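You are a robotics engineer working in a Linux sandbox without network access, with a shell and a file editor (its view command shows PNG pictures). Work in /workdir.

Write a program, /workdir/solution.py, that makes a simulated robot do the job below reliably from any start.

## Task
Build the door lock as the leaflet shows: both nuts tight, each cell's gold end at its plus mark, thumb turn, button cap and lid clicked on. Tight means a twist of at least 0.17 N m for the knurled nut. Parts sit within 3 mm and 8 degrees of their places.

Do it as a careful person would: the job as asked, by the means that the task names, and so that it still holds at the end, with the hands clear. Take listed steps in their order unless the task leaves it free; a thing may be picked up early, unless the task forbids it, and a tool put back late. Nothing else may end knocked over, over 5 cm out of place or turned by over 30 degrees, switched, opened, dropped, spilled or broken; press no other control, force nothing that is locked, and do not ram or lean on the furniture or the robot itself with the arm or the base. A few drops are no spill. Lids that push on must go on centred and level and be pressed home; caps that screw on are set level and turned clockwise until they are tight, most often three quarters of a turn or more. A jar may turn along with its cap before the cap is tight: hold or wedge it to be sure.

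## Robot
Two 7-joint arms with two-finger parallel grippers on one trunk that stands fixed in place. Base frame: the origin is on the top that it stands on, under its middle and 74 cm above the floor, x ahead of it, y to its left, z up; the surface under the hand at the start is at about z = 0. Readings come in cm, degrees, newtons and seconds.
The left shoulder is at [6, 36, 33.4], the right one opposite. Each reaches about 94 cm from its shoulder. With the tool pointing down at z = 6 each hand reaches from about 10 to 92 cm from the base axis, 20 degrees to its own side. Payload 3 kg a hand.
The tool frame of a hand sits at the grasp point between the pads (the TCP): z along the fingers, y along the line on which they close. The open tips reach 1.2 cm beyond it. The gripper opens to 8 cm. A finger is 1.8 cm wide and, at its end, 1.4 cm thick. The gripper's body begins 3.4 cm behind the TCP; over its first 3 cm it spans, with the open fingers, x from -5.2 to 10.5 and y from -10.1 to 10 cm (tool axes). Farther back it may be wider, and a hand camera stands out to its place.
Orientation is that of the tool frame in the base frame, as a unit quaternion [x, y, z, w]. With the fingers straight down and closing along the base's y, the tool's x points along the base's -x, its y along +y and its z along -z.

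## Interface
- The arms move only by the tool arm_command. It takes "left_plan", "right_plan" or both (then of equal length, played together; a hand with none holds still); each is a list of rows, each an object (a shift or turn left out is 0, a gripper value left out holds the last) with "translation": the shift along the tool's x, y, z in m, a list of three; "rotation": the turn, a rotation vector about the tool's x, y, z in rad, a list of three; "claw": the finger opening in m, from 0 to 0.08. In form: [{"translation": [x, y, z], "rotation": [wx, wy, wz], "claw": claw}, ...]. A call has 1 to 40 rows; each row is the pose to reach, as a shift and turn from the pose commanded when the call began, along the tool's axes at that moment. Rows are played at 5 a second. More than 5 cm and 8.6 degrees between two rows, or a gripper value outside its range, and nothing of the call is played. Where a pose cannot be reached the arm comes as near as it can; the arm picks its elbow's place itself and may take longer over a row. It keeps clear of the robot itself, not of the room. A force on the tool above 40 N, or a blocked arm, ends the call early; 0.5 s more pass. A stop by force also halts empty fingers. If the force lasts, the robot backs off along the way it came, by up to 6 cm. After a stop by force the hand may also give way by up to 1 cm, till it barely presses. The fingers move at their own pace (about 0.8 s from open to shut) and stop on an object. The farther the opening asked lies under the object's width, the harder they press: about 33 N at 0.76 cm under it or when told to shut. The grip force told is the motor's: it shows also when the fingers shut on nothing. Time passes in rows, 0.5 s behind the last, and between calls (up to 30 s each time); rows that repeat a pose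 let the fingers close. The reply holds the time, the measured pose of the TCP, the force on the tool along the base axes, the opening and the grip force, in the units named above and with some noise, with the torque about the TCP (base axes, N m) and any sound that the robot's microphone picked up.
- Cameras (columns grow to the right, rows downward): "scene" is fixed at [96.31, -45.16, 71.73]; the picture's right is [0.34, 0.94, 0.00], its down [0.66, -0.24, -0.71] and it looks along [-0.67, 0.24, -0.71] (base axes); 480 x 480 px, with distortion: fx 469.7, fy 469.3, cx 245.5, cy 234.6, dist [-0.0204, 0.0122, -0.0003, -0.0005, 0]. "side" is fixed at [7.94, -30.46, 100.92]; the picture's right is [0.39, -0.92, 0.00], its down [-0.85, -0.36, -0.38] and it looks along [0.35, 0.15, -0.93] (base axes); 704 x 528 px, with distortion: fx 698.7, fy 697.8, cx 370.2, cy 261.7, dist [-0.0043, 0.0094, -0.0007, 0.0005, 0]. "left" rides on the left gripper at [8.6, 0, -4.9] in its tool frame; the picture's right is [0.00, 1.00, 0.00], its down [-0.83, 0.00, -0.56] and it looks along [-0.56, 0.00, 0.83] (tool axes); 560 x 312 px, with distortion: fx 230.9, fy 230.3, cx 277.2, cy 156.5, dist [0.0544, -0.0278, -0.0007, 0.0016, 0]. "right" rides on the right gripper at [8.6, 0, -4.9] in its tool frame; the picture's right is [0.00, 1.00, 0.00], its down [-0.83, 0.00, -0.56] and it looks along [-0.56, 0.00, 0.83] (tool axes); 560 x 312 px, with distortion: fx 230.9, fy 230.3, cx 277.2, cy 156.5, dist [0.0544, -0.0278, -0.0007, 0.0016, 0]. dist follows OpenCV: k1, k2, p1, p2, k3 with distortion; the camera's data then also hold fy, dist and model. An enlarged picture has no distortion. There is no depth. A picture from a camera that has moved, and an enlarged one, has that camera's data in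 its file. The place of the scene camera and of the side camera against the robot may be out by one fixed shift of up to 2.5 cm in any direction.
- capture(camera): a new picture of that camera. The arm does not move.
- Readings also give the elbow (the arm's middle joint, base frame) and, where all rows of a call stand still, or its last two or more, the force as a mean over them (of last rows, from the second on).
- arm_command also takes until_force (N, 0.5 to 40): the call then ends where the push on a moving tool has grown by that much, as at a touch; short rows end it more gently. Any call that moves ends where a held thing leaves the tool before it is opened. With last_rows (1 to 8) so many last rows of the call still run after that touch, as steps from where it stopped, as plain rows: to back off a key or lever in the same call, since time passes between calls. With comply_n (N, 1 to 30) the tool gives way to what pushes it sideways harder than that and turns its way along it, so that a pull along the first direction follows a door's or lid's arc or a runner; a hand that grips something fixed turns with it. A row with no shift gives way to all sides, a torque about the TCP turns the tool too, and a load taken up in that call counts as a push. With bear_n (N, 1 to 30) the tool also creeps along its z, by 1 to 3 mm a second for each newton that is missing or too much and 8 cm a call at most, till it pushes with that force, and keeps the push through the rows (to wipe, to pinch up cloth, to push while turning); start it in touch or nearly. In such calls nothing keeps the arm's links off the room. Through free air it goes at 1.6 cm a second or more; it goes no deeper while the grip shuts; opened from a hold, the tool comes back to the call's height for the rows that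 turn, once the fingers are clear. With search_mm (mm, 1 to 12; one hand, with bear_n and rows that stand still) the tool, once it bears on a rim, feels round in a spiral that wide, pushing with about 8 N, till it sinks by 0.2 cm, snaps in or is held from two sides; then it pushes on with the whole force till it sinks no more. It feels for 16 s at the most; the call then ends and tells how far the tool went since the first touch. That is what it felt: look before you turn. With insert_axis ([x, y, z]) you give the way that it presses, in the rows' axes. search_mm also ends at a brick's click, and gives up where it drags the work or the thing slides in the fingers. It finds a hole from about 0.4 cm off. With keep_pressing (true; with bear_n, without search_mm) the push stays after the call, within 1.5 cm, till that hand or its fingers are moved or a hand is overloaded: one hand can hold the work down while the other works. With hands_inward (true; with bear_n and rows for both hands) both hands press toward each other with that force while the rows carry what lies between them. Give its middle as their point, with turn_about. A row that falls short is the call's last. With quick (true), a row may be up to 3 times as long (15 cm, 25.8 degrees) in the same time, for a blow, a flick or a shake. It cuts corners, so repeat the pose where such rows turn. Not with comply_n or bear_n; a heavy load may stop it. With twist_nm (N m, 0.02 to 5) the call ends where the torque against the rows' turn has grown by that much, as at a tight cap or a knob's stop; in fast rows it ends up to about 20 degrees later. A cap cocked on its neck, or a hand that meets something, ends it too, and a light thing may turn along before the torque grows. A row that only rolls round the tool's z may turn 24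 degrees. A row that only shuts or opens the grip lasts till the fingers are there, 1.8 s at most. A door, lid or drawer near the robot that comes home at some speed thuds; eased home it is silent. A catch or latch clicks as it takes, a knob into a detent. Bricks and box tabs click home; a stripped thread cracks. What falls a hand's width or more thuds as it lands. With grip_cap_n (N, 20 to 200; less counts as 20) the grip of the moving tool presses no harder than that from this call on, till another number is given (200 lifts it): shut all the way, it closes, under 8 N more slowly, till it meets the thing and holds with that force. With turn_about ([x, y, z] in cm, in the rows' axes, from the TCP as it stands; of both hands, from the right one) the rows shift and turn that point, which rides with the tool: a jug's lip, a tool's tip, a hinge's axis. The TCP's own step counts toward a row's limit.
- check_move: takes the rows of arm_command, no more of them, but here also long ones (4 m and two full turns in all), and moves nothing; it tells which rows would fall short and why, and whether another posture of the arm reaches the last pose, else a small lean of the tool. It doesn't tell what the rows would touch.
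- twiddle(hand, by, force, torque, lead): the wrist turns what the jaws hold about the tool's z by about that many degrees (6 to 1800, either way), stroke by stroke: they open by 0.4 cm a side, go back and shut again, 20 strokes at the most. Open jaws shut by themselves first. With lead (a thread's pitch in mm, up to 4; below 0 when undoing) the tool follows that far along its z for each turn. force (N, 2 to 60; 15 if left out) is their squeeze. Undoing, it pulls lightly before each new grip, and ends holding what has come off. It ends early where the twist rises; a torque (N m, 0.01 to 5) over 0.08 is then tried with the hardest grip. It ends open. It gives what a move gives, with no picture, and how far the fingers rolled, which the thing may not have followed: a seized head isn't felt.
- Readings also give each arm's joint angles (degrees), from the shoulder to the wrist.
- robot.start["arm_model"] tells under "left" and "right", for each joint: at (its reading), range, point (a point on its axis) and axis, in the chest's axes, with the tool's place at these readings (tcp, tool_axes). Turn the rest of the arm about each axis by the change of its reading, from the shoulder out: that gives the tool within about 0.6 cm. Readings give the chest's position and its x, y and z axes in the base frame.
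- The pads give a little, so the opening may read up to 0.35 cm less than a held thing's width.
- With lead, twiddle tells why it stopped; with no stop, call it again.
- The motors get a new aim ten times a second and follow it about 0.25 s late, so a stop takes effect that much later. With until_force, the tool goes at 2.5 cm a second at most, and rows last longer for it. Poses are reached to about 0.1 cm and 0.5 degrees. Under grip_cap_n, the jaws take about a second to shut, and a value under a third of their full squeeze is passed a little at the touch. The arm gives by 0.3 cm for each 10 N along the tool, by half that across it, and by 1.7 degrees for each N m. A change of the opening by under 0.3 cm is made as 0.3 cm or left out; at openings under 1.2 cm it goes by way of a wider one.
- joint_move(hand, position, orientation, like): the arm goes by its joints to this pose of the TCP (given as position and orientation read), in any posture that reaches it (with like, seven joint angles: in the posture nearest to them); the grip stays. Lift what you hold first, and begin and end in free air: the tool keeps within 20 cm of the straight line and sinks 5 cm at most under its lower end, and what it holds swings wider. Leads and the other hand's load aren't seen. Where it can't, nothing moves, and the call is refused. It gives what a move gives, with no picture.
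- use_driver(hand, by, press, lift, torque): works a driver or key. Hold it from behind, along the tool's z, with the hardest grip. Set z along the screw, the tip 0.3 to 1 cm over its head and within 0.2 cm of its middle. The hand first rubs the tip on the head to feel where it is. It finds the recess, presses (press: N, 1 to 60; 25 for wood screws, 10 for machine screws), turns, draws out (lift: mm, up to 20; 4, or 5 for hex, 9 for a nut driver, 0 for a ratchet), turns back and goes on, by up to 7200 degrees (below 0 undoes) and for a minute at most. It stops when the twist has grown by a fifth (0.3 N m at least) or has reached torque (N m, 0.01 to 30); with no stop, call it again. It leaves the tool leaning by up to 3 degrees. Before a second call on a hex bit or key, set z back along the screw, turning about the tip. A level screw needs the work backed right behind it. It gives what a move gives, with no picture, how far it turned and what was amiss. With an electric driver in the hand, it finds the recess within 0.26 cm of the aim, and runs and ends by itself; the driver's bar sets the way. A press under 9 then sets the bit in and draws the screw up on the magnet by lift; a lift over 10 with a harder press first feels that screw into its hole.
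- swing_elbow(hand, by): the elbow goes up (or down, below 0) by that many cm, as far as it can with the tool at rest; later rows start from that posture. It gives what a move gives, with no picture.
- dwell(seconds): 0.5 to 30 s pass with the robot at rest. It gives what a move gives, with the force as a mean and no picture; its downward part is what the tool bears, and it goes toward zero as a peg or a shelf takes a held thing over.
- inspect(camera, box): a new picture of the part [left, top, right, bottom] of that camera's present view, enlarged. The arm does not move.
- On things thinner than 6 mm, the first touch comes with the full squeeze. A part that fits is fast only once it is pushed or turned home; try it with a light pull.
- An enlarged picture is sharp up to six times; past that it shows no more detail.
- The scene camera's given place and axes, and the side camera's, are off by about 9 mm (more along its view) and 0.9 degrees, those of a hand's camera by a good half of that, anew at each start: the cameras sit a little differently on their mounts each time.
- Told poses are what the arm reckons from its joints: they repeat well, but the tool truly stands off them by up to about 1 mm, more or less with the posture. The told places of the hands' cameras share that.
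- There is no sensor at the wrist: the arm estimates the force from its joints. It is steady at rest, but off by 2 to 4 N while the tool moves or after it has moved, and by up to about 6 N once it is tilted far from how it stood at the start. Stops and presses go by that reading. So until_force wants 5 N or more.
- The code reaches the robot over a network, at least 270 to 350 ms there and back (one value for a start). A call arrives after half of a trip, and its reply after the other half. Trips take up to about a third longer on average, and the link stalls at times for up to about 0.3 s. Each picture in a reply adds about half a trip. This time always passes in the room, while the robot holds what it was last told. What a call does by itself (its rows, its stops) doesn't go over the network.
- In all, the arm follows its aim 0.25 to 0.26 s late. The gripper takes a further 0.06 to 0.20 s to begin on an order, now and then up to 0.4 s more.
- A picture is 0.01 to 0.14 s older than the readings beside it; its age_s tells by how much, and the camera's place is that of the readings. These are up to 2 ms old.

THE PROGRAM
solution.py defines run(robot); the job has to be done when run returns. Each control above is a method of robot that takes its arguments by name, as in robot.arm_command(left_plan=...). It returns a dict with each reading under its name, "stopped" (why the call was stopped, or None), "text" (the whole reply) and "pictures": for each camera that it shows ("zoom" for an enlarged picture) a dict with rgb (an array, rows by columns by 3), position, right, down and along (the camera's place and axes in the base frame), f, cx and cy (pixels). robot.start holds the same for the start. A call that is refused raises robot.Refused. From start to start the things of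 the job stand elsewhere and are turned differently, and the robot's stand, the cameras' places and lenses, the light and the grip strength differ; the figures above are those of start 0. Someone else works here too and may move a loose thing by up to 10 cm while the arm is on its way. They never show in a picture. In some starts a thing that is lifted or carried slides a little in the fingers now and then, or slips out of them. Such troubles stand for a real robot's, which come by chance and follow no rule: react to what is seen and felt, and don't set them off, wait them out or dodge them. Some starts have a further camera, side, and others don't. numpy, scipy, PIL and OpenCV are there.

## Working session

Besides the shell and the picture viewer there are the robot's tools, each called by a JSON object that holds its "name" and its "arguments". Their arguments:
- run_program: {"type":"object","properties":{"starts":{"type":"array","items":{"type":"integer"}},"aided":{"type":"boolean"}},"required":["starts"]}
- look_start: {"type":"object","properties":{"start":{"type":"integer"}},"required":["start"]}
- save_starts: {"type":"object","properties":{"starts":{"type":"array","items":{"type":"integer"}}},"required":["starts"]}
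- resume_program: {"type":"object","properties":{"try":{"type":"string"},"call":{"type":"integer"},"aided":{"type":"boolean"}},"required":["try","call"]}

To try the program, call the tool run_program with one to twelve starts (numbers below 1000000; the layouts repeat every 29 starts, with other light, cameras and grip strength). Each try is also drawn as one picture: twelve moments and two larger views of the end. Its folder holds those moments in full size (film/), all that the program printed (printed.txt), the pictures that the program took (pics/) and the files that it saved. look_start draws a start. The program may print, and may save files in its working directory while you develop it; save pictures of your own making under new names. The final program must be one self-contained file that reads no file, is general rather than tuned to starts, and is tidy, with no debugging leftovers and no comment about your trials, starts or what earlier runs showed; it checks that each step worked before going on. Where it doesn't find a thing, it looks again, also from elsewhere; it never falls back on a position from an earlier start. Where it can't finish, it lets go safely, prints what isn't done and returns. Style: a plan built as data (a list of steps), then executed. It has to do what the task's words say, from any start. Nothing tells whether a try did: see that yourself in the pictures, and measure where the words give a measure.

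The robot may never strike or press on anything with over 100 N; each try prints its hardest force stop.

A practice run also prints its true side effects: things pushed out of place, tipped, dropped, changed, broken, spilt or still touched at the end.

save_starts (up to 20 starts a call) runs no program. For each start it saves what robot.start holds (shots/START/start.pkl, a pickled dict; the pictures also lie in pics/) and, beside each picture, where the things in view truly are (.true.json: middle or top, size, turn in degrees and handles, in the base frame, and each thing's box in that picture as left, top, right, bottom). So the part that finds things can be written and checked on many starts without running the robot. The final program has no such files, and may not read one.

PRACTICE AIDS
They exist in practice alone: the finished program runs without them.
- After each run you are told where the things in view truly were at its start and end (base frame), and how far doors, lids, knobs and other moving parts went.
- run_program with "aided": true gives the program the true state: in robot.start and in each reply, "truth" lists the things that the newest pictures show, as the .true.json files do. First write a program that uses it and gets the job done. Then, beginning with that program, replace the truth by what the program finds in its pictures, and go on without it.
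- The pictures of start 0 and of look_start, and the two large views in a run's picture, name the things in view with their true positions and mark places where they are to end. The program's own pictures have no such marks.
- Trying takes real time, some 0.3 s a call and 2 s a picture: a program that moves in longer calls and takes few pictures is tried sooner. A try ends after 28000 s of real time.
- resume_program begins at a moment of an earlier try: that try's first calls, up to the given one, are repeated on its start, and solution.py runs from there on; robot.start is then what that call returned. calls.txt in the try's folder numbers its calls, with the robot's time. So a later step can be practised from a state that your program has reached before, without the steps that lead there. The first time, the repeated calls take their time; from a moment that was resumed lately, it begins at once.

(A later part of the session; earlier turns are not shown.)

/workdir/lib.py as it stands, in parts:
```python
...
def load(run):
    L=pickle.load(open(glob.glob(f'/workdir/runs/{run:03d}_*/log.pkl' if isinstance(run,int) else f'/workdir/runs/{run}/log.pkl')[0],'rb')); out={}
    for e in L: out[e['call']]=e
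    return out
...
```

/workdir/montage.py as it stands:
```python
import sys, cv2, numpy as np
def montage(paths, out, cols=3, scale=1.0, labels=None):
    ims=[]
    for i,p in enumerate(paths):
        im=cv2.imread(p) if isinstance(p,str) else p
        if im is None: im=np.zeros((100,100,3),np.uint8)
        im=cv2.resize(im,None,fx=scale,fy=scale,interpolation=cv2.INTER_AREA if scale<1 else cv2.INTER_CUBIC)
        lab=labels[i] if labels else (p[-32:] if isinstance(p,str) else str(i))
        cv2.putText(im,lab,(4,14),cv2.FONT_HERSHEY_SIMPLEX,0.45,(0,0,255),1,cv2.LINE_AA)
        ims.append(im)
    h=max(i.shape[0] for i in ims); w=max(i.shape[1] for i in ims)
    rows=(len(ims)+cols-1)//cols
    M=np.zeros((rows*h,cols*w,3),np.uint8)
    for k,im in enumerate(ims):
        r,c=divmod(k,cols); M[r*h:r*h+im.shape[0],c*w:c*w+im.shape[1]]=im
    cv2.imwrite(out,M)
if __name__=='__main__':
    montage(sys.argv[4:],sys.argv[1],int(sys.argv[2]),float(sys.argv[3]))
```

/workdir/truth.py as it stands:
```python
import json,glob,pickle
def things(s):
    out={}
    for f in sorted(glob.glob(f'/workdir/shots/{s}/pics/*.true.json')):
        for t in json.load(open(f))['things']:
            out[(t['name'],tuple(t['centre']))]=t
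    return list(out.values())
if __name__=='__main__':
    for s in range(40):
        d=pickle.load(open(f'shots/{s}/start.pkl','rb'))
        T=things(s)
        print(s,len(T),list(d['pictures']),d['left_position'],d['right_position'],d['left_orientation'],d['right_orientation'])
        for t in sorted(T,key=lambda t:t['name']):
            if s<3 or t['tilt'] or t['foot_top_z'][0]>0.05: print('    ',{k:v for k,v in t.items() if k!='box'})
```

```bash
cd /workdir && awk '/== nut/{p=1} p' runs/020_start6/trace.txt | cut -c1-190 | head -90
```

```text
472: == nut direct left 6.89 2.40 0.00 843.70
481: examine nut [42.90 -27.24 -0.01] 140.64 0.83 1.00 True TRUE [0.10 -0.14 -0.01] 6 tilt 0
483: near [0.00 -0.07 -0.05 -0.00 0.00 -0.95] 0.93 TRUE [0.14 -0.09 -0.06] 5 tilt 0
485: grip [-0.03 -0.01 -0.06 0.15 0.06 -0.18] 2.05 2.40 [31.80]
490: in hand [-0.03 -0.01 0.09 0.00 0.02 -0.10] 0.98 [-0.00 -0.01 0.07 -0.08 0.50 -0.38] 0.91 2.05
491: host [0.01 -0.05 0.01 -0.01 0.00 0.04] 0.68
492: over seat [-0.05 0.01 -0.01 0.12 -0.09 -0.17] [-0.80 -1.70 3.30]
493: down False [0.05 -0.02 -0.07] [0.70 -2.10 2.30] TRUE [-0.10 -0.02 0.01] 1 tilt 0
494: stroke 90.05 False [0.05 0.17 1.74] [1.10 2.00 2.20] [-0.09 0.04 0.05] 1.95 TRUE [-0.04 -0.04 0.01] -6 tilt 0
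499: stroke 89.99 False [0.06 0.12 2.27] [-0.40 1.80 -0.20] [0.04 -0.03 0.19] 1.95 TRUE [-0.04 -0.04 -0.59] -7 tilt 0
504: stroke 89.99 False [0.05 0.08 2.24] [-0.30 1.90 1.70] [0.03 -0.06 0.01] 1.95 TRUE [-0.04 -0.04 -0.49] -7 tilt 0
509:    >> arm_command None stopped in row 5 (left hand): the torque grew by the amount asked; the commanded pose is now the measured one
509: stroke 29.81 True [-0.01 0.06 2.27] [0.80 0.00 -2.00] [-0.16 0.27 0.14] 1.95 TRUE [-0.04 -0.04 -0.49] -7 tilt 0
514: stroke 90.31 False [0.07 0.03 2.19] [3.20 2.70 2.50] [-0.13 0.14 -0.04] 2.08 TRUE [-0.04 -0.04 -0.49] -7 tilt 0
519: stroke 90.07 False [0.06 0.11 2.26] [0.70 2.60 2.10] [0.04 -0.19 0.07] 2.08 TRUE [-0.04 -0.04 -0.49] -7 tilt 0
524: stroke 90.56 False [0.06 0.12 2.20] [2.20 2.30 -0.20] [-0.07 0.01 0.09] 2.05 TRUE [-0.04 -0.04 -0.39] -6 tilt 0
529: stroke 90.23 False [0.08 0.08 2.09] [1.60 3.00 0.00] [-0.14 0.11 0.00] 2.05 TRUE [-0.04 -0.04 -0.39] -5 tilt 0
534: stroke 90.48 False [0.08 0.06 2.08] [0.00 0.70 1.10] [0.11 -0.23 0.07] 2.05 TRUE [-0.04 -0.04 -0.39] -4 tilt 0
539: stroke 90.31 False [0.06 0.01 2.05] [0.60 0.30 0.30] [-0.10 -0.07 0.00] 1.95 TRUE [-0.04 -0.04 -0.39] 7 tilt 0
544: stroke 90.31 False [0.07 0.09 2.05] [-0.70 1.50 2.60] [-0.13 -0.34 0.08] 1.95 TRUE [-0.04 -0.04 -0.29] 7 tilt 0
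549: stroke 90.15 False [0.08 0.06 2.04] [0.90 2.00 1.60] [-0.23 0.03 -0.11] 1.95 TRUE [-0.04 -0.04 -0.29] 7 tilt 0
554: stroke 90.56 False [0.05 0.12 1.96] [0.70 2.00 0.70] [-0.09 -0.24 -0.03] 1.95 TRUE [-0.04 -0.04 -0.29] 7 tilt 0
559: stroke 90.15 False [0.05 0.10 1.93] [0.90 0.70 1.20] [0.09 0.05 0.10] 1.95 TRUE [-0.04 -0.04 -0.29] 7 tilt 0
564: stroke 90.23 False [0.07 0.07 1.89] [0.50 2.00 0.30] [-0.13 -0.03 -0.22] 1.95 TRUE [-0.04 -0.04 -0.19] -7 tilt 0
569: stroke 90.31 False [0.07 0.10 1.85] [0.80 3.30 -1.10] [-0.01 -0.10 -0.01] 1.95 TRUE [-0.04 -0.04 -0.19] -7 tilt 0
574: stroke 90.15 False [0.05 0.10 1.89] [-0.60 -0.60 -0.10] [0.20 -0.24 0.09] 1.95 TRUE [-0.04 -0.04 -0.19] -7 tilt 0
579: stroke 90.31 False [0.09 0.10 1.80] [1.70 1.20 0.70] [0.08 0.04 0.05] 1.95 TRUE [-0.04 -0.04 -0.19] -7 tilt 0
584: stroke 90.48 False [0.07 0.07 1.81] [1.70 1.90 1.80] [-0.06 -0.15 0.03] 1.95 TRUE [-0.04 -0.04 -0.09] -7 tilt 0
589: stroke 90.31 False [0.04 0.07 1.74] [1.60 2.00 -1.20] [-0.07 0.08 0.10] 1.95 TRUE [-0.04 -0.04 -0.09] -7 tilt 0
594: stroke 90.31 False [0.06 0.11 1.72] [1.30 3.00 1.90] [-0.24 -0.13 0.02] 1.95 TRUE [-0.04 -0.04 -0.09] -7 tilt 0
599: stroke 90.07 False [0.06 0.04 1.68] [0.30 1.20 -0.80] [0.04 -0.06 0.00] 1.95 TRUE [-0.04 -0.04 -0.09] -7 tilt 0
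604: stroke 90.31 False [0.06 0.09 1.71] [-0.30 0.60 0.30] [0.08 -0.08 -0.05] 1.95 TRUE [-0.04 -0.04 0.01] -7 tilt 0
609: stroke 90.23 False [0.06 0.11 1.64] [1.00 3.70 1.60] [-0.21 -0.14 0.06] 1.95 TRUE [-0.04 -0.04 0.01] -7 tilt 0
614:    >> arm_command None stopped in row 9 (left hand): the torque grew by the amount asked; the commanded pose is now the measured one
614: stroke 57.28 True [0.09 0.03 1.65] [0.30 0.50 0.60] [0.04 0.00 -0.06] 1.95 TRUE [-0.04 -0.04 0.01] 5 tilt 0
619:    >> arm_command None stopped in row 4 (left hand): the torque grew by the amount asked; the commanded pose is now the measured one
619: stroke 13.01 True [-0.07 0.07 1.71] [-0.10 -0.40 2.40] [-0.08 -0.07 0.02] 1.95 TRUE [-0.04 -0.04 0.01] 5 tilt 0
620: screwed 2175.97 2 1113.20
622: seated [0.05 -0.02 -0.11 0.50 0.78 -0.18] 0.90 1.00 1.00 TRUE [-0.07 0.03 0.00] 5 tilt 0
622: == nut direct left 4.75 2.40 0.00 1114.60
628: examine nut [39.39 -32.50 -0.01] 137.10 0.86 1.03 True TRUE [0.09 -0.10 -0.01] 7 tilt 0
630: near [0.02 -0.07 -0.05 -0.00 0.00 1.81] 0.91 TRUE [0.13 -0.04 -0.06] -6 tilt 0
632: grip [-0.03 0.01 0.00 0.11 -0.04 0.23] 1.95 2.40 [31.50]
636: in hand [-0.08 -0.01 0.06 0.00 0.03 0.12] 0.98 [-0.05 -0.01 0.04 -0.10 0.50 -0.27] 0.88 1.95
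637: host [0.01 0.04 0.07 0.00 -0.00 0.14] 0.42
638: over seat [0.05 0.02 -0.03 -0.10 0.07 -0.12] [0.40 -1.60 2.80]
639: down False [0.01 -0.04 -0.13] [0.10 -1.70 -0.60] TRUE [0.03 0.09 0.07] -7 tilt 0
640: stroke 150.07 False [0.17 -0.07 1.61] [2.30 -2.60 -3.40] [-0.23 -0.15 -0.08] 1.95 TRUE [0.04 0.05 0.07] -7 tilt 0
645: stroke 150.18 False [0.05 -0.05 2.29] [3.30 -2.60 0.50] [-0.25 0.16 -0.03] 2.05 TRUE [0.04 0.05 -0.43] 6 tilt 0
650:    >> arm_command None stopped in row 8 (left hand): the torque grew by the amount asked; the commanded pose is now the measured one
650: stroke 57.59 True [0.07 0.03 2.28] [0.50 0.80 -0.80] [-0.27 -0.17 0.10] 2.08 TRUE [0.04 0.05 -0.43] 3 tilt 0
655:    >> arm_command None stopped in row 5 (left hand): the torque grew by the amount asked; the commanded pose is now the measured one
655: stroke 32.34 True [0.02 0.04 2.23] [-0.90 -1.60 -0.30] [0.02 -0.14 0.09] 1.95 TRUE [0.04 0.05 -0.43] -4 tilt 0
660: stroke 150.18 False [0.09 -0.05 2.24] [2.70 -2.20 -1.10] [-0.23 -0.18 0.13] 2.05 TRUE [0.04 0.05 -0.33] -3 tilt 0
665: stroke 150.18 False [0.06 -0.04 2.15] [2.10 -3.00 -0.10] [-0.07 -0.22 0.05] 1.95 TRUE [0.04 0.05 -0.33] 6 tilt 0
670: stroke 150.07 False [-0.02 -0.02 2.12] [-0.70 -0.10 -0.30] [-0.27 -0.01 0.04] 1.95 TRUE [0.04 0.05 -0.33] 7 tilt 0
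675: stroke 150.31 False [0.06 -0.05 2.11] [2.70 -2.30 0.70] [-0.21 0.07 0.01] 2.05 TRUE [0.04 0.05 -0.23] 6 tilt 0
680: stroke 150.31 False [0.05 -0.05 2.05] [0.60 -1.30 1.20] [-0.26 -0.33 -0.03] 2.08 TRUE [0.04 0.05 -0.23] 6 tilt 0
685: stroke 150.18 False [0.06 -0.07 1.98] [1.80 -4.50 1.10] [-0.22 -0.21 0.00] 1.95 TRUE [0.04 0.05 -0.13] 7 tilt 0
690: stroke 150.42 False [0.07 -0.03 1.94] [1.60 -2.00 -0.80] [-0.14 0.00 -0.07] 2.05 TRUE [0.04 0.05 -0.13] 6 tilt 0
695: stroke 150.18 False [0.03 -0.03 1.94] [2.10 -5.40 -0.80] [-0.03 -0.09 0.08] 2.08 TRUE [0.04 0.05 -0.13] 6 tilt 0
700: stroke 150.20 False [0.06 -0.05 1.85] [1.30 -1.50 -1.30] [-0.19 -0.15 0.02] 1.95 TRUE [0.04 0.05 -0.03] 7 tilt 0
705: stroke 150.18 False [-0.01 -0.05 1.80] [0.20 -3.30 0.30] [0.01 -0.09 -0.09] 2.05 TRUE [0.04 0.05 -0.03] 3 tilt 0
710: stroke 150.42 False [0.06 -0.05 1.82] [0.90 -3.30 0.90] [-0.13 -0.36 -0.06] 2.10 TRUE [0.04 0.05 0.07] 3 tilt 0
715:    >> arm_command None stopped in row 19 (left hand): the torque grew by the amount asked; the commanded pose is now the measured one
715: stroke 149.50 True [0.01 -0.03 1.76] [0.80 -1.30 -1.10] [0.14 -0.04 0.06] 1.95 TRUE [0.04 0.05 0.07] 4 tilt 0
720:    >> arm_command None stopped in row 3 (left hand): the torque grew by the amount asked; the commanded pose is now the measured one
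720: stroke 12.22 True [0.01 -0.01 1.74] [-1.20 0.30 1.50] [-0.08 0.09 0.00] 1.95 TRUE [0.04 0.05 0.07] 4 tilt 0
721: screwed 2204.47 2 1328.70
723: seated [0.09 -0.09 -0.25 -0.42 0.37 -0.78] 0.94 0.90 0.92 TRUE [-0.02 0.05 0.00] 4 tilt 0
723: == button cap direct left 8.61 1.90 0.00 1330.20
728: examine button cap [60.90 -16.53 -0.00] 33.02 0.80 0.96 True TRUE [-0.10 -0.03 -0.00] -6 tilt 0
730: near [0.01 -0.03 -0.07 0.00 0.00 1.78] 0.93 TRUE [-0.08 -0.05 -0.08] -4 tilt 0
732: grip [0.03 0.00 -0.07 0.08 0.14 0.25] 1.80 1.90 [32.10]
736: in hand [-0.08 -0.01 0.05 -0.01 0.00 -0.06] 0.98 [-0.08 -0.01 0.05 -0.23 0.02 -0.14] 0.98 1.80
737: host [0.00 0.03 -0.10 -0.00 -0.01 0.00] 0.90
738: over seat [0.02 0.01 -0.04 -0.35 -0.23 -0.17] [-0.20 -0.50 1.20]
739: down False [-0.04 -0.01 0.16] [-2.00 0.20 5.90] TRUE [0.02 0.08 -0.21] -5 tilt 0
743:    >> arm_command snap stopped in row 23 (left hand): the force on the tool changed by as much as was asked; the commanded pose now lies on the row's line, as far along as the tool got
743: pressed [-0.06 0.04 0.16] [0.30 -1.20 3.50] 0 TRUE [0.02 0.08 -0.11] -5 tilt 0
745: seated [0.02 -0.01 0.04 0.08 -0.60 0.28] 0.96 1.00 1.00 TRUE [-0.00 0.06 0.00] -5 tilt 0
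745: == thumb turn direct left 4.23 0.90 0.00 1369.30
750: examine thumb turn [51.27 -18.41 -0.00] 177.68 0.97 0.78 True TRUE [0.07 -0.01 -0.00] 1 tilt 0
752: near [-0.04 -0.08 -0.04 0.00 0.00 -0.70] 0.99 TRUE [0.11 0.07 -0.04] -0 tilt 0
754: grip [-0.00 -0.05 -0.00 0.01 -0.00 -0.16] 0.82 0.90 [32.20]
758: in hand [-0.02 -0.01 0.03 -0.00 0.00 0.15] 0.99 [-0.02 -0.02 0.02 -0.20 0.43 0.21] 0.98 0.82
759: host [-0.02 0.02 0.01 0.00 -0.00 0.05] 0.81
760: over seat [-0.01 -0.01 -0.03 -0.00 0.00 -0.02] [-0.10 -0.50 1.80]
761: down False [-0.00 -0.03 -0.02] [0.70 -0.30 3.30] TRUE [-0.04 0.05 -0.09] 0 tilt 0
765:    >> arm_command snap stopped in row 25 (left hand): the force on the tool changed by as much as was asked; the commanded pose now lies on the row's line, as far along as the tool got
```

```bash
cd /workdir && cat > t_hist.py <<'E'
from lib import *
run,name=sys.argv[1:3]; L=load(run); last=None
for c,e in sorted(L.items()):
    t=sorted((tuple(t['centre']),t['yaw'],t.get('tilt',0)) for t in e['read'].get('truth',[]) if name in t['name'])
    if t and t!=last: print(c,e['read']['t'],t); last=t
E
python t_hist.py 020_start0 "thumb"; python t_hist.py 020_start0 "nut" | tail -n +3| cut -c1-150 | head -30;  sed -n 450,510p runs/020_start0/trace.txt | cut -c1-170
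```

```text
-4 0.0 [((49.8, -24.8, 1.1), 134.0, 0)]
279 444.3 [((111.3, -30.7, 1.1), 113.0, 0)]
697 1184.1 [((31.6, -15.5, 7.9), -111.0, 180), ((51.1, -37.2, 0.7), 109.0, 0)]
698 1184.1 [((31.6, -15.5, 8.0), -111.0, 180), ((51.1, -37.2, 0.7), 109.0, 0)]
879 1507.9 [((31.1, -15.6, 5.7), -114.0, 180), ((51.1, -37.2, 0.7), 109.0, 0)]
896 1542.9 [((31.1, -15.6, 5.7), -114.0, 180), ((40.7, -20.1, 7.9), 144.0, 0)]
998 1749.9 [((31.1, -15.6, 5.7), -114.0, 180), ((40.7, -20.2, 5.7), 126.0, 0)]
664: seated [-0.13 -0.01 -0.05 0.25 -0.02 -0.26] 0.91 0.77 0.48 TRUE [0.09 -0.04 -0.05] 0 tilt 0
664: == nut direct right 13.98 2.40 0.00 1114.20
670: examine nut [65.91 -31.75 -0.00] 2.45 0.86 1.03 True TRUE [0.01 0.05 -0.00] 1 tilt 0
672: near [-0.01 -0.05 -0.04 0.00 0.00 0.73] 0.99 TRUE [0.01 -0.00 -0.05] 2 tilt 0
674: grip [-0.04 0.01 0.02 0.11 0.23 0.08] 1.96 2.40 [32.70]
676:    >> joint_move thud stopped (right hand): the held thing left the tool; the commanded pose is now the measured one
676:    !! trouble: the right arm was stopped on its way
676: DROPPED nut [49.94 -12.58 26.27] [([51.1, -37.2, 0.0], 0), ([50.6, -8.1, 1.2], 84)]
678: station right [18.00 12.00 0.70] 1148.20
680: examine nut [51.10 -37.13 -0.01] -4.91 0.87 0.90 True TRUE [0.00 0.07 -0.01] 6 tilt 0
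680:   hit nut 1.00
681: examine nut [50.87 -10.22 -0.00] -1.59 0.67 0.80 True TRUE [0.07 -0.12 -0.00] 1 tilt 180
681: == nut direct left 6.90 2.40 0.00 1148.20
689: examine nut [50.59 -10.15 -0.00] 10.60 0.70 0.83 True TRUE [-0.21 -0.05 -0.00] -1 tilt 180
691: near [-0.23 -0.04 -0.03 0.00 0.00 0.34] 0.66 TRUE [-0.43 -0.13 -0.03] -1 tilt 180
693: grip [-0.05 0.03 -0.02 -0.12 0.10 0.16] 1.93 2.40 [32.70]
697: in hand [-0.23 0.00 0.30 0.00 -0.00 -0.06] 0.78 [0.92 -0.07 -0.75 1.47 15.47 0.29] 0.33 1.93
698: host [-0.07 -0.12 0.03 -0.00 0.00 -0.18] 0.68
699: over seat [0.03 0.06 -0.04 -0.11 -0.23 -0.07] [-1.70 0.90 0.00]
700: down False [-0.00 0.05 -0.07] [-0.20 2.20 -0.80] TRUE [-0.12 0.01 -0.27] 6 tilt 180
701: stroke 89.98 False [-0.02 0.23 1.97] [-0.50 0.50 -1.30] [0.15 -0.09 0.14] 1.93 TRUE [-0.02 0.17 -0.27] 6 tilt 180
706: stroke 90.03 False [0.03 0.06 2.36] [-0.70 0.60 -1.00] [-0.01 -0.14 0.06] 1.20 TRUE [-0.02 0.07 0.03] -6 tilt 180
711: stroke 90.52 False [0.03 -0.04 2.36] [-1.70 2.40 2.90] [0.13 -0.17 -0.04] 1.20 TRUE [-0.02 0.07 0.03] 7 tilt 180
716: stroke 90.03 False [0.04 -0.03 2.31] [-2.70 1.90 -0.90] [-0.08 -0.34 0.12] 1.20 TRUE [-0.02 0.07 0.03] 7 tilt 180
721: stroke 90.28 False [0.04 0.01 2.30] [-0.80 0.10 0.90] [0.12 -0.09 0.13] 1.20 TRUE [-0.02 0.07 0.03] -7 tilt 180
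726: stroke 90.03 False [0.04 -0.03 2.32] [-0.30 0.20 0.90] [-0.03 -0.11 0.13] 1.20 TRUE [-0.02 0.07 0.03] 6 tilt 180
731: stroke 89.95 False [0.05 0.01 2.16] [0.80 1.20 -1.70] [-0.05 0.05 0.09] 1.91 TRUE [-0.02 0.07 0.03] 7 tilt 180
736: stroke 90.03 False [0.07 0.05 2.12] [-0.50 3.60 0.60] [0.10 -0.19 0.24] 1.91 TRUE [-0.02 0.17 0.03] 7 tilt 180
741: stroke 89.87 False [0.03 -0.01 2.14] [-2.60 0.50 -0.40] [0.16 -0.15 -0.02] 1.91 TRUE [-0.02 0.07 0.03] 7 tilt 180
746: stroke 90.03 False [0.03 -0.01 2.14] [-1.40 1.80 2.70] [0.01 -0.21 0.19] 1.91 TRUE [-0.02 0.07 0.03] 7 tilt 180
751: stroke 89.87 False [0.04 -0.03 2.11] [0.40 2.50 1.90] [-0.09 0.04 0.11] 1.91 TRUE [-0.02 0.07 0.03] -7 tilt 180
756: stroke 90.19 False [0.04 0.01 2.08] [-1.40 1.00 3.00] [0.00 -0.07 0.15] 1.91 TRUE [-0.02 0.07 0.03] 7 tilt 180
761: stroke 90.03 False [0.03 -0.02 2.04] [1.70 1.40 -0.90] [-0.11 -0.14 0.14] 1.91 TRUE [-0.02 0.07 0.03] -7 tilt 180
766: stroke 89.87 False [0.03 -0.01 2.01] [-0.90 2.90 -0.80] [-0.03 -0.12 0.17] 1.91 TRUE [-0.02 0.07 0.03] 7 tilt 180
771: stroke 90.03 False [0.04 -0.02 1.99] [-2.30 2.60 0.20] [0.02 -0.26 0.11] 1.91 TRUE [-0.02 0.07 0.03] -7 tilt 180
776: stroke 90.03 False [0.02 0.04 1.94] [-0.30 0.90 -1.00] [-0.13 -0.30 0.10] 1.91 TRUE [-0.02 0.07 0.03] -6 tilt 180
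781: stroke 90.27 False [0.07 0.03 1.93] [-1.60 1.80 0.50] [-0.01 -0.22 -0.03] 1.91 TRUE [-0.12 0.07 0.03] 7 tilt 180
786: stroke 90.28 False [0.04 0.00 1.84] [-1.90 -0.20 1.30] [0.23 -0.15 0.18] 1.93 TRUE [-0.02 0.07 0.03] -7 tilt 180
791: stroke 90.03 False [0.03 0.01 1.84] [-0.50 1.70 -0.40] [-0.08 -0.02 0.13] 1.93 TRUE [-0.02 0.07 0.03] 7 tilt 180
796: stroke 90.19 False [0.03 -0.01 1.81] [0.00 2.90 -1.70] [-0.24 -0.02 0.21] 1.93 TRUE [-0.02 0.07 0.03] -6 tilt 180
801: stroke 90.19 False [0.03 0.01 1.80] [0.60 0.70 -0.40] [0.01 0.04 0.11] 1.93 TRUE [-0.02 0.07 0.03] -7 tilt 180
806: stroke 90.03 False [0.01 -0.01 1.74] [0.00 1.20 -0.80] [0.00 0.03 0.31] 1.93 TRUE [-0.02 0.07 0.03] 7 tilt 180
811: stroke 90.36 False [0.01 0.00 1.73] [-0.50 0.20 0.00] [0.23 -0.15 0.14] 1.93 TRUE [-0.02 0.07 0.03] -7 tilt 180
816: stroke 90.03 False [0.04 0.02 1.69] [-0.30 0.80 0.30] [-0.10 -0.04 0.22] 1.93 TRUE [-0.12 0.07 0.03] 7 tilt 180
821: stroke 89.79 False [0.03 -0.01 1.69] [-2.30 -0.20 -0.60] [0.04 -0.24 0.22] 1.93 TRUE [-0.02 0.07 0.03] 7 tilt 180
826: stroke 90.28 False [0.05 0.06 1.71] [-2.10 -0.50 1.10] [0.02 -0.20 0.10] 1.93 TRUE [-0.12 0.07 0.03] 7 tilt 180
831: stroke 89.95 False [0.06 -0.04 1.69] [0.30 2.70 -0.40] [-0.26 -0.01 0.16] 1.93 TRUE [-0.02 0.07 0.03] 7 tilt 180
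836: stroke 90.19 False [0.04 -0.03 1.68] [-0.60 -1.70 1.80] [0.21 -0.10 0.16] 1.93 TRUE [-0.02 0.07 0.03] 7 tilt 180
841: stroke 90.19 False [0.04 -0.04 1.65] [-0.90 0.30 0.10] [0.04 -0.10 0.18] 1.96 TRUE [-0.02 0.07 0.03] 7 tilt 180
846: stroke 89.95 False [0.04 -0.01 1.64] [-1.50 -0.30 1.00] [0.16 -0.19 0.16] 1.96 TRUE [-0.02 0.07 0.03] 7 tilt 180
851: stroke 90.36 False [0.04 -0.03 1.69] [-1.00 0.40 1.10] [0.20 -0.06 0.14] 1.93 TRUE [-0.02 0.07 0.03] -7 tilt 180
856: stroke 90.36 False [0.05 0.01 1.72] [-2.20 2.90 2.70] [-0.08 -0.29 0.11] 1.93 TRUE [-0.02 0.07 0.03] -7 tilt 180
861: stroke 90.03 False [0.03 -0.02 1.66] [-2.70 1.50 0.40] [0.00 -0.20 0.12] 1.96 TRUE [-0.02 0.07 0.03] 7 tilt 180
866: stroke 90.28 False [0.05 -0.02 1.68] [-0.70 2.10 3.00] [-0.04 -0.10 0.09] 1.93 TRUE [-0.02 0.07 0.03] -7 tilt 180
871: stroke 89.87 False [0.05 -0.03 1.64] [-1.30 1.40 -0.50] [0.11 -0.06 0.17] 1.96 TRUE [-0.02 0.07 0.03] 7 tilt 180
876: stroke 90.19 False [0.03 -0.03 1.70] [-2.70 2.60 0.80] [-0.06 -0.27 0.11] 1.93 TRUE [-0.02 0.17 0.03] -6 tilt 180
877: screwed 3243.64 0 1506.50
879: seated [-0.08 -0.08 -0.35 0.99 -0.00 -0.08] 0.79 0.91 0.92 TRUE [0.11 0.04 0.00] -6 tilt 180
879: == nut direct right 6.01 2.40 0.00 1507.90
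888: examine nut [51.14 -37.27 -0.00] 111.83 0.89 1.07 True TRUE [0.04 -0.07 -0.00] 3 tilt 0
890: near [-0.01 -0.01 -0.06 -0.00 0.00 2.20] 0.93 TRUE [0.06 -0.08 -0.06] 5 tilt 0
```

```bash
cd /workdir && python t_hist.py 020_start1 "nut" | cut -c1-150 | tail -n 40; grep -n "== cell\|pressed\|seated\|down" runs/020_start6/trace.txt | head -24 | cut -c1-170
```

```text
-4 0.0 [((26.9, -62.4, 0.7), 78.0, 0), ((33.0, -50.2, 0.7), 138.0, 0)]
410 740.5 [((26.9, -62.4, 0.7), 78.0, 0), ((44.4, -0.2, 15.0), 109.0, 0)]
422 771.7 [((26.9, -62.4, 0.7), 78.0, 0), ((42.4, 3.1, 0.7), 109.0, 0)]
431 788.5 [((26.9, -62.4, 0.7), 78.0, 0), ((31.0, -23.1, 7.9), 123.0, 0)]
558 1016.9 [((26.9, -62.4, 0.7), 78.0, 0), ((31.0, -23.1, 5.7), 125.0, 0)]
584 1070.8 [((18.3, -77.3, 1.0), 52.0, 90), ((31.0, -23.1, 5.7), 125.0, 0)]
831 1465.0 [((31.0, -23.1, 5.7), 125.0, 0), ((42.5, 3.2, 15.3), 164.0, 90)]
844 1499.8 [((31.0, -23.1, 5.7), 125.0, 0), ((43.1, 2.2, 1.0), 165.0, 90)]
126:125: == cell direct left 14.35 5.00 0.00 160.00
133:144: down True [-0.00 0.03 0.26] [0.50 -0.10 0.30] TRUE [-0.14 0.12 -0.27] -180 tilt 143
134:148: pressed [0.07 -0.05 0.53] [-0.40 1.00 0.00] 0 TRUE [-0.14 0.12 -0.47] -180 tilt 146
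135:150: pressed [-0.24 0.08 0.07] [-0.60 -0.10 2.30] 0 TRUE [0.06 0.12 -0.07] -180 tilt 146
136:152: seated [-0.03 -0.05 -0.02 1.04 0.15 2.93] 0.76 0.98 0.51 TRUE [-0.00 0.13 0.00] -180 tilt 146
137:152: == cell direct left 16.46 5.00 0.00 217.80
144:168: down True [0.03 0.02 0.12] [0.10 -0.50 2.10] TRUE [-0.12 0.08 -0.15] 0 tilt 1
145:172: pressed [0.01 -0.10 0.08] [0.30 1.30 4.60] 0 TRUE [-0.02 0.18 -0.05] 0 tilt 12
146:174: seated [-0.05 0.09 -0.15 -0.40 0.11 -1.66] 0.75 1.00 0.53 TRUE [-0.03 0.16 0.00] 0 tilt 12
147:174: == cell direct left 21.51 5.00 0.00 258.40
154:193: down True [0.05 0.01 0.23] [-0.50 0.50 2.50] TRUE [-0.12 0.08 -0.30] 0 tilt 0
155:197: pressed [-0.03 -0.09 0.11] [-0.90 0.60 2.90] 0 TRUE [-0.02 0.08 -0.10] 0 tilt 12
156:199: seated [-0.00 0.02 0.06 0.89 0.44 0.85] 0.83 1.00 0.51 TRUE [-0.05 0.09 0.00] 0 tilt 12
157:199: == cell direct right 25.95 5.00 0.00 304.40
164:221: down True [-0.03 0.00 0.19] [-0.60 1.50 1.50] TRUE [-0.10 0.12 -0.23] 0 tilt 7
166:225: pressed [0.03 -0.03 0.06] [-1.00 0.30 1.00] 0 TRUE [-0.10 0.12 -0.03] 0 tilt 9
167:227: seated [-0.20 0.02 -0.12 0.74 -0.06 2.23] 0.55 0.98 0.49 TRUE [-0.08 0.12 0.00] 0 tilt 9
173:245: set down [-0.01 0.01 -0.07] [1.10 -1.50 0.70]
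181:262: down False [-0.02 0.02 -0.10] [-1.80 -1.40 1.30] TRUE [0.03 0.01 -0.10] 5 tilt 0
182:265: seated [-0.02 -0.02 -0.07 -0.06 0.83 -0.06] 0.88 0.99 0.99 TRUE [-0.01 0.09 -0.05] 5 tilt 0
198:304: set down [-0.00 0.00 -0.05] [0.30 0.40 0.00]
206:322: down False [0.01 -0.02 0.05] [-1.50 0.30 3.60] TRUE [-0.04 0.10 -0.14] 0 tilt 0
207:325: seated [0.37 0.01 -0.46 -0.57 -1.83 -0.31] 0.95 0.98 0.56 TRUE [-0.07 0.05 -0.05] 0 tilt 0
213:345: set down [0.04 -0.02 -0.04] [-1.00 -0.90 3.20]
```

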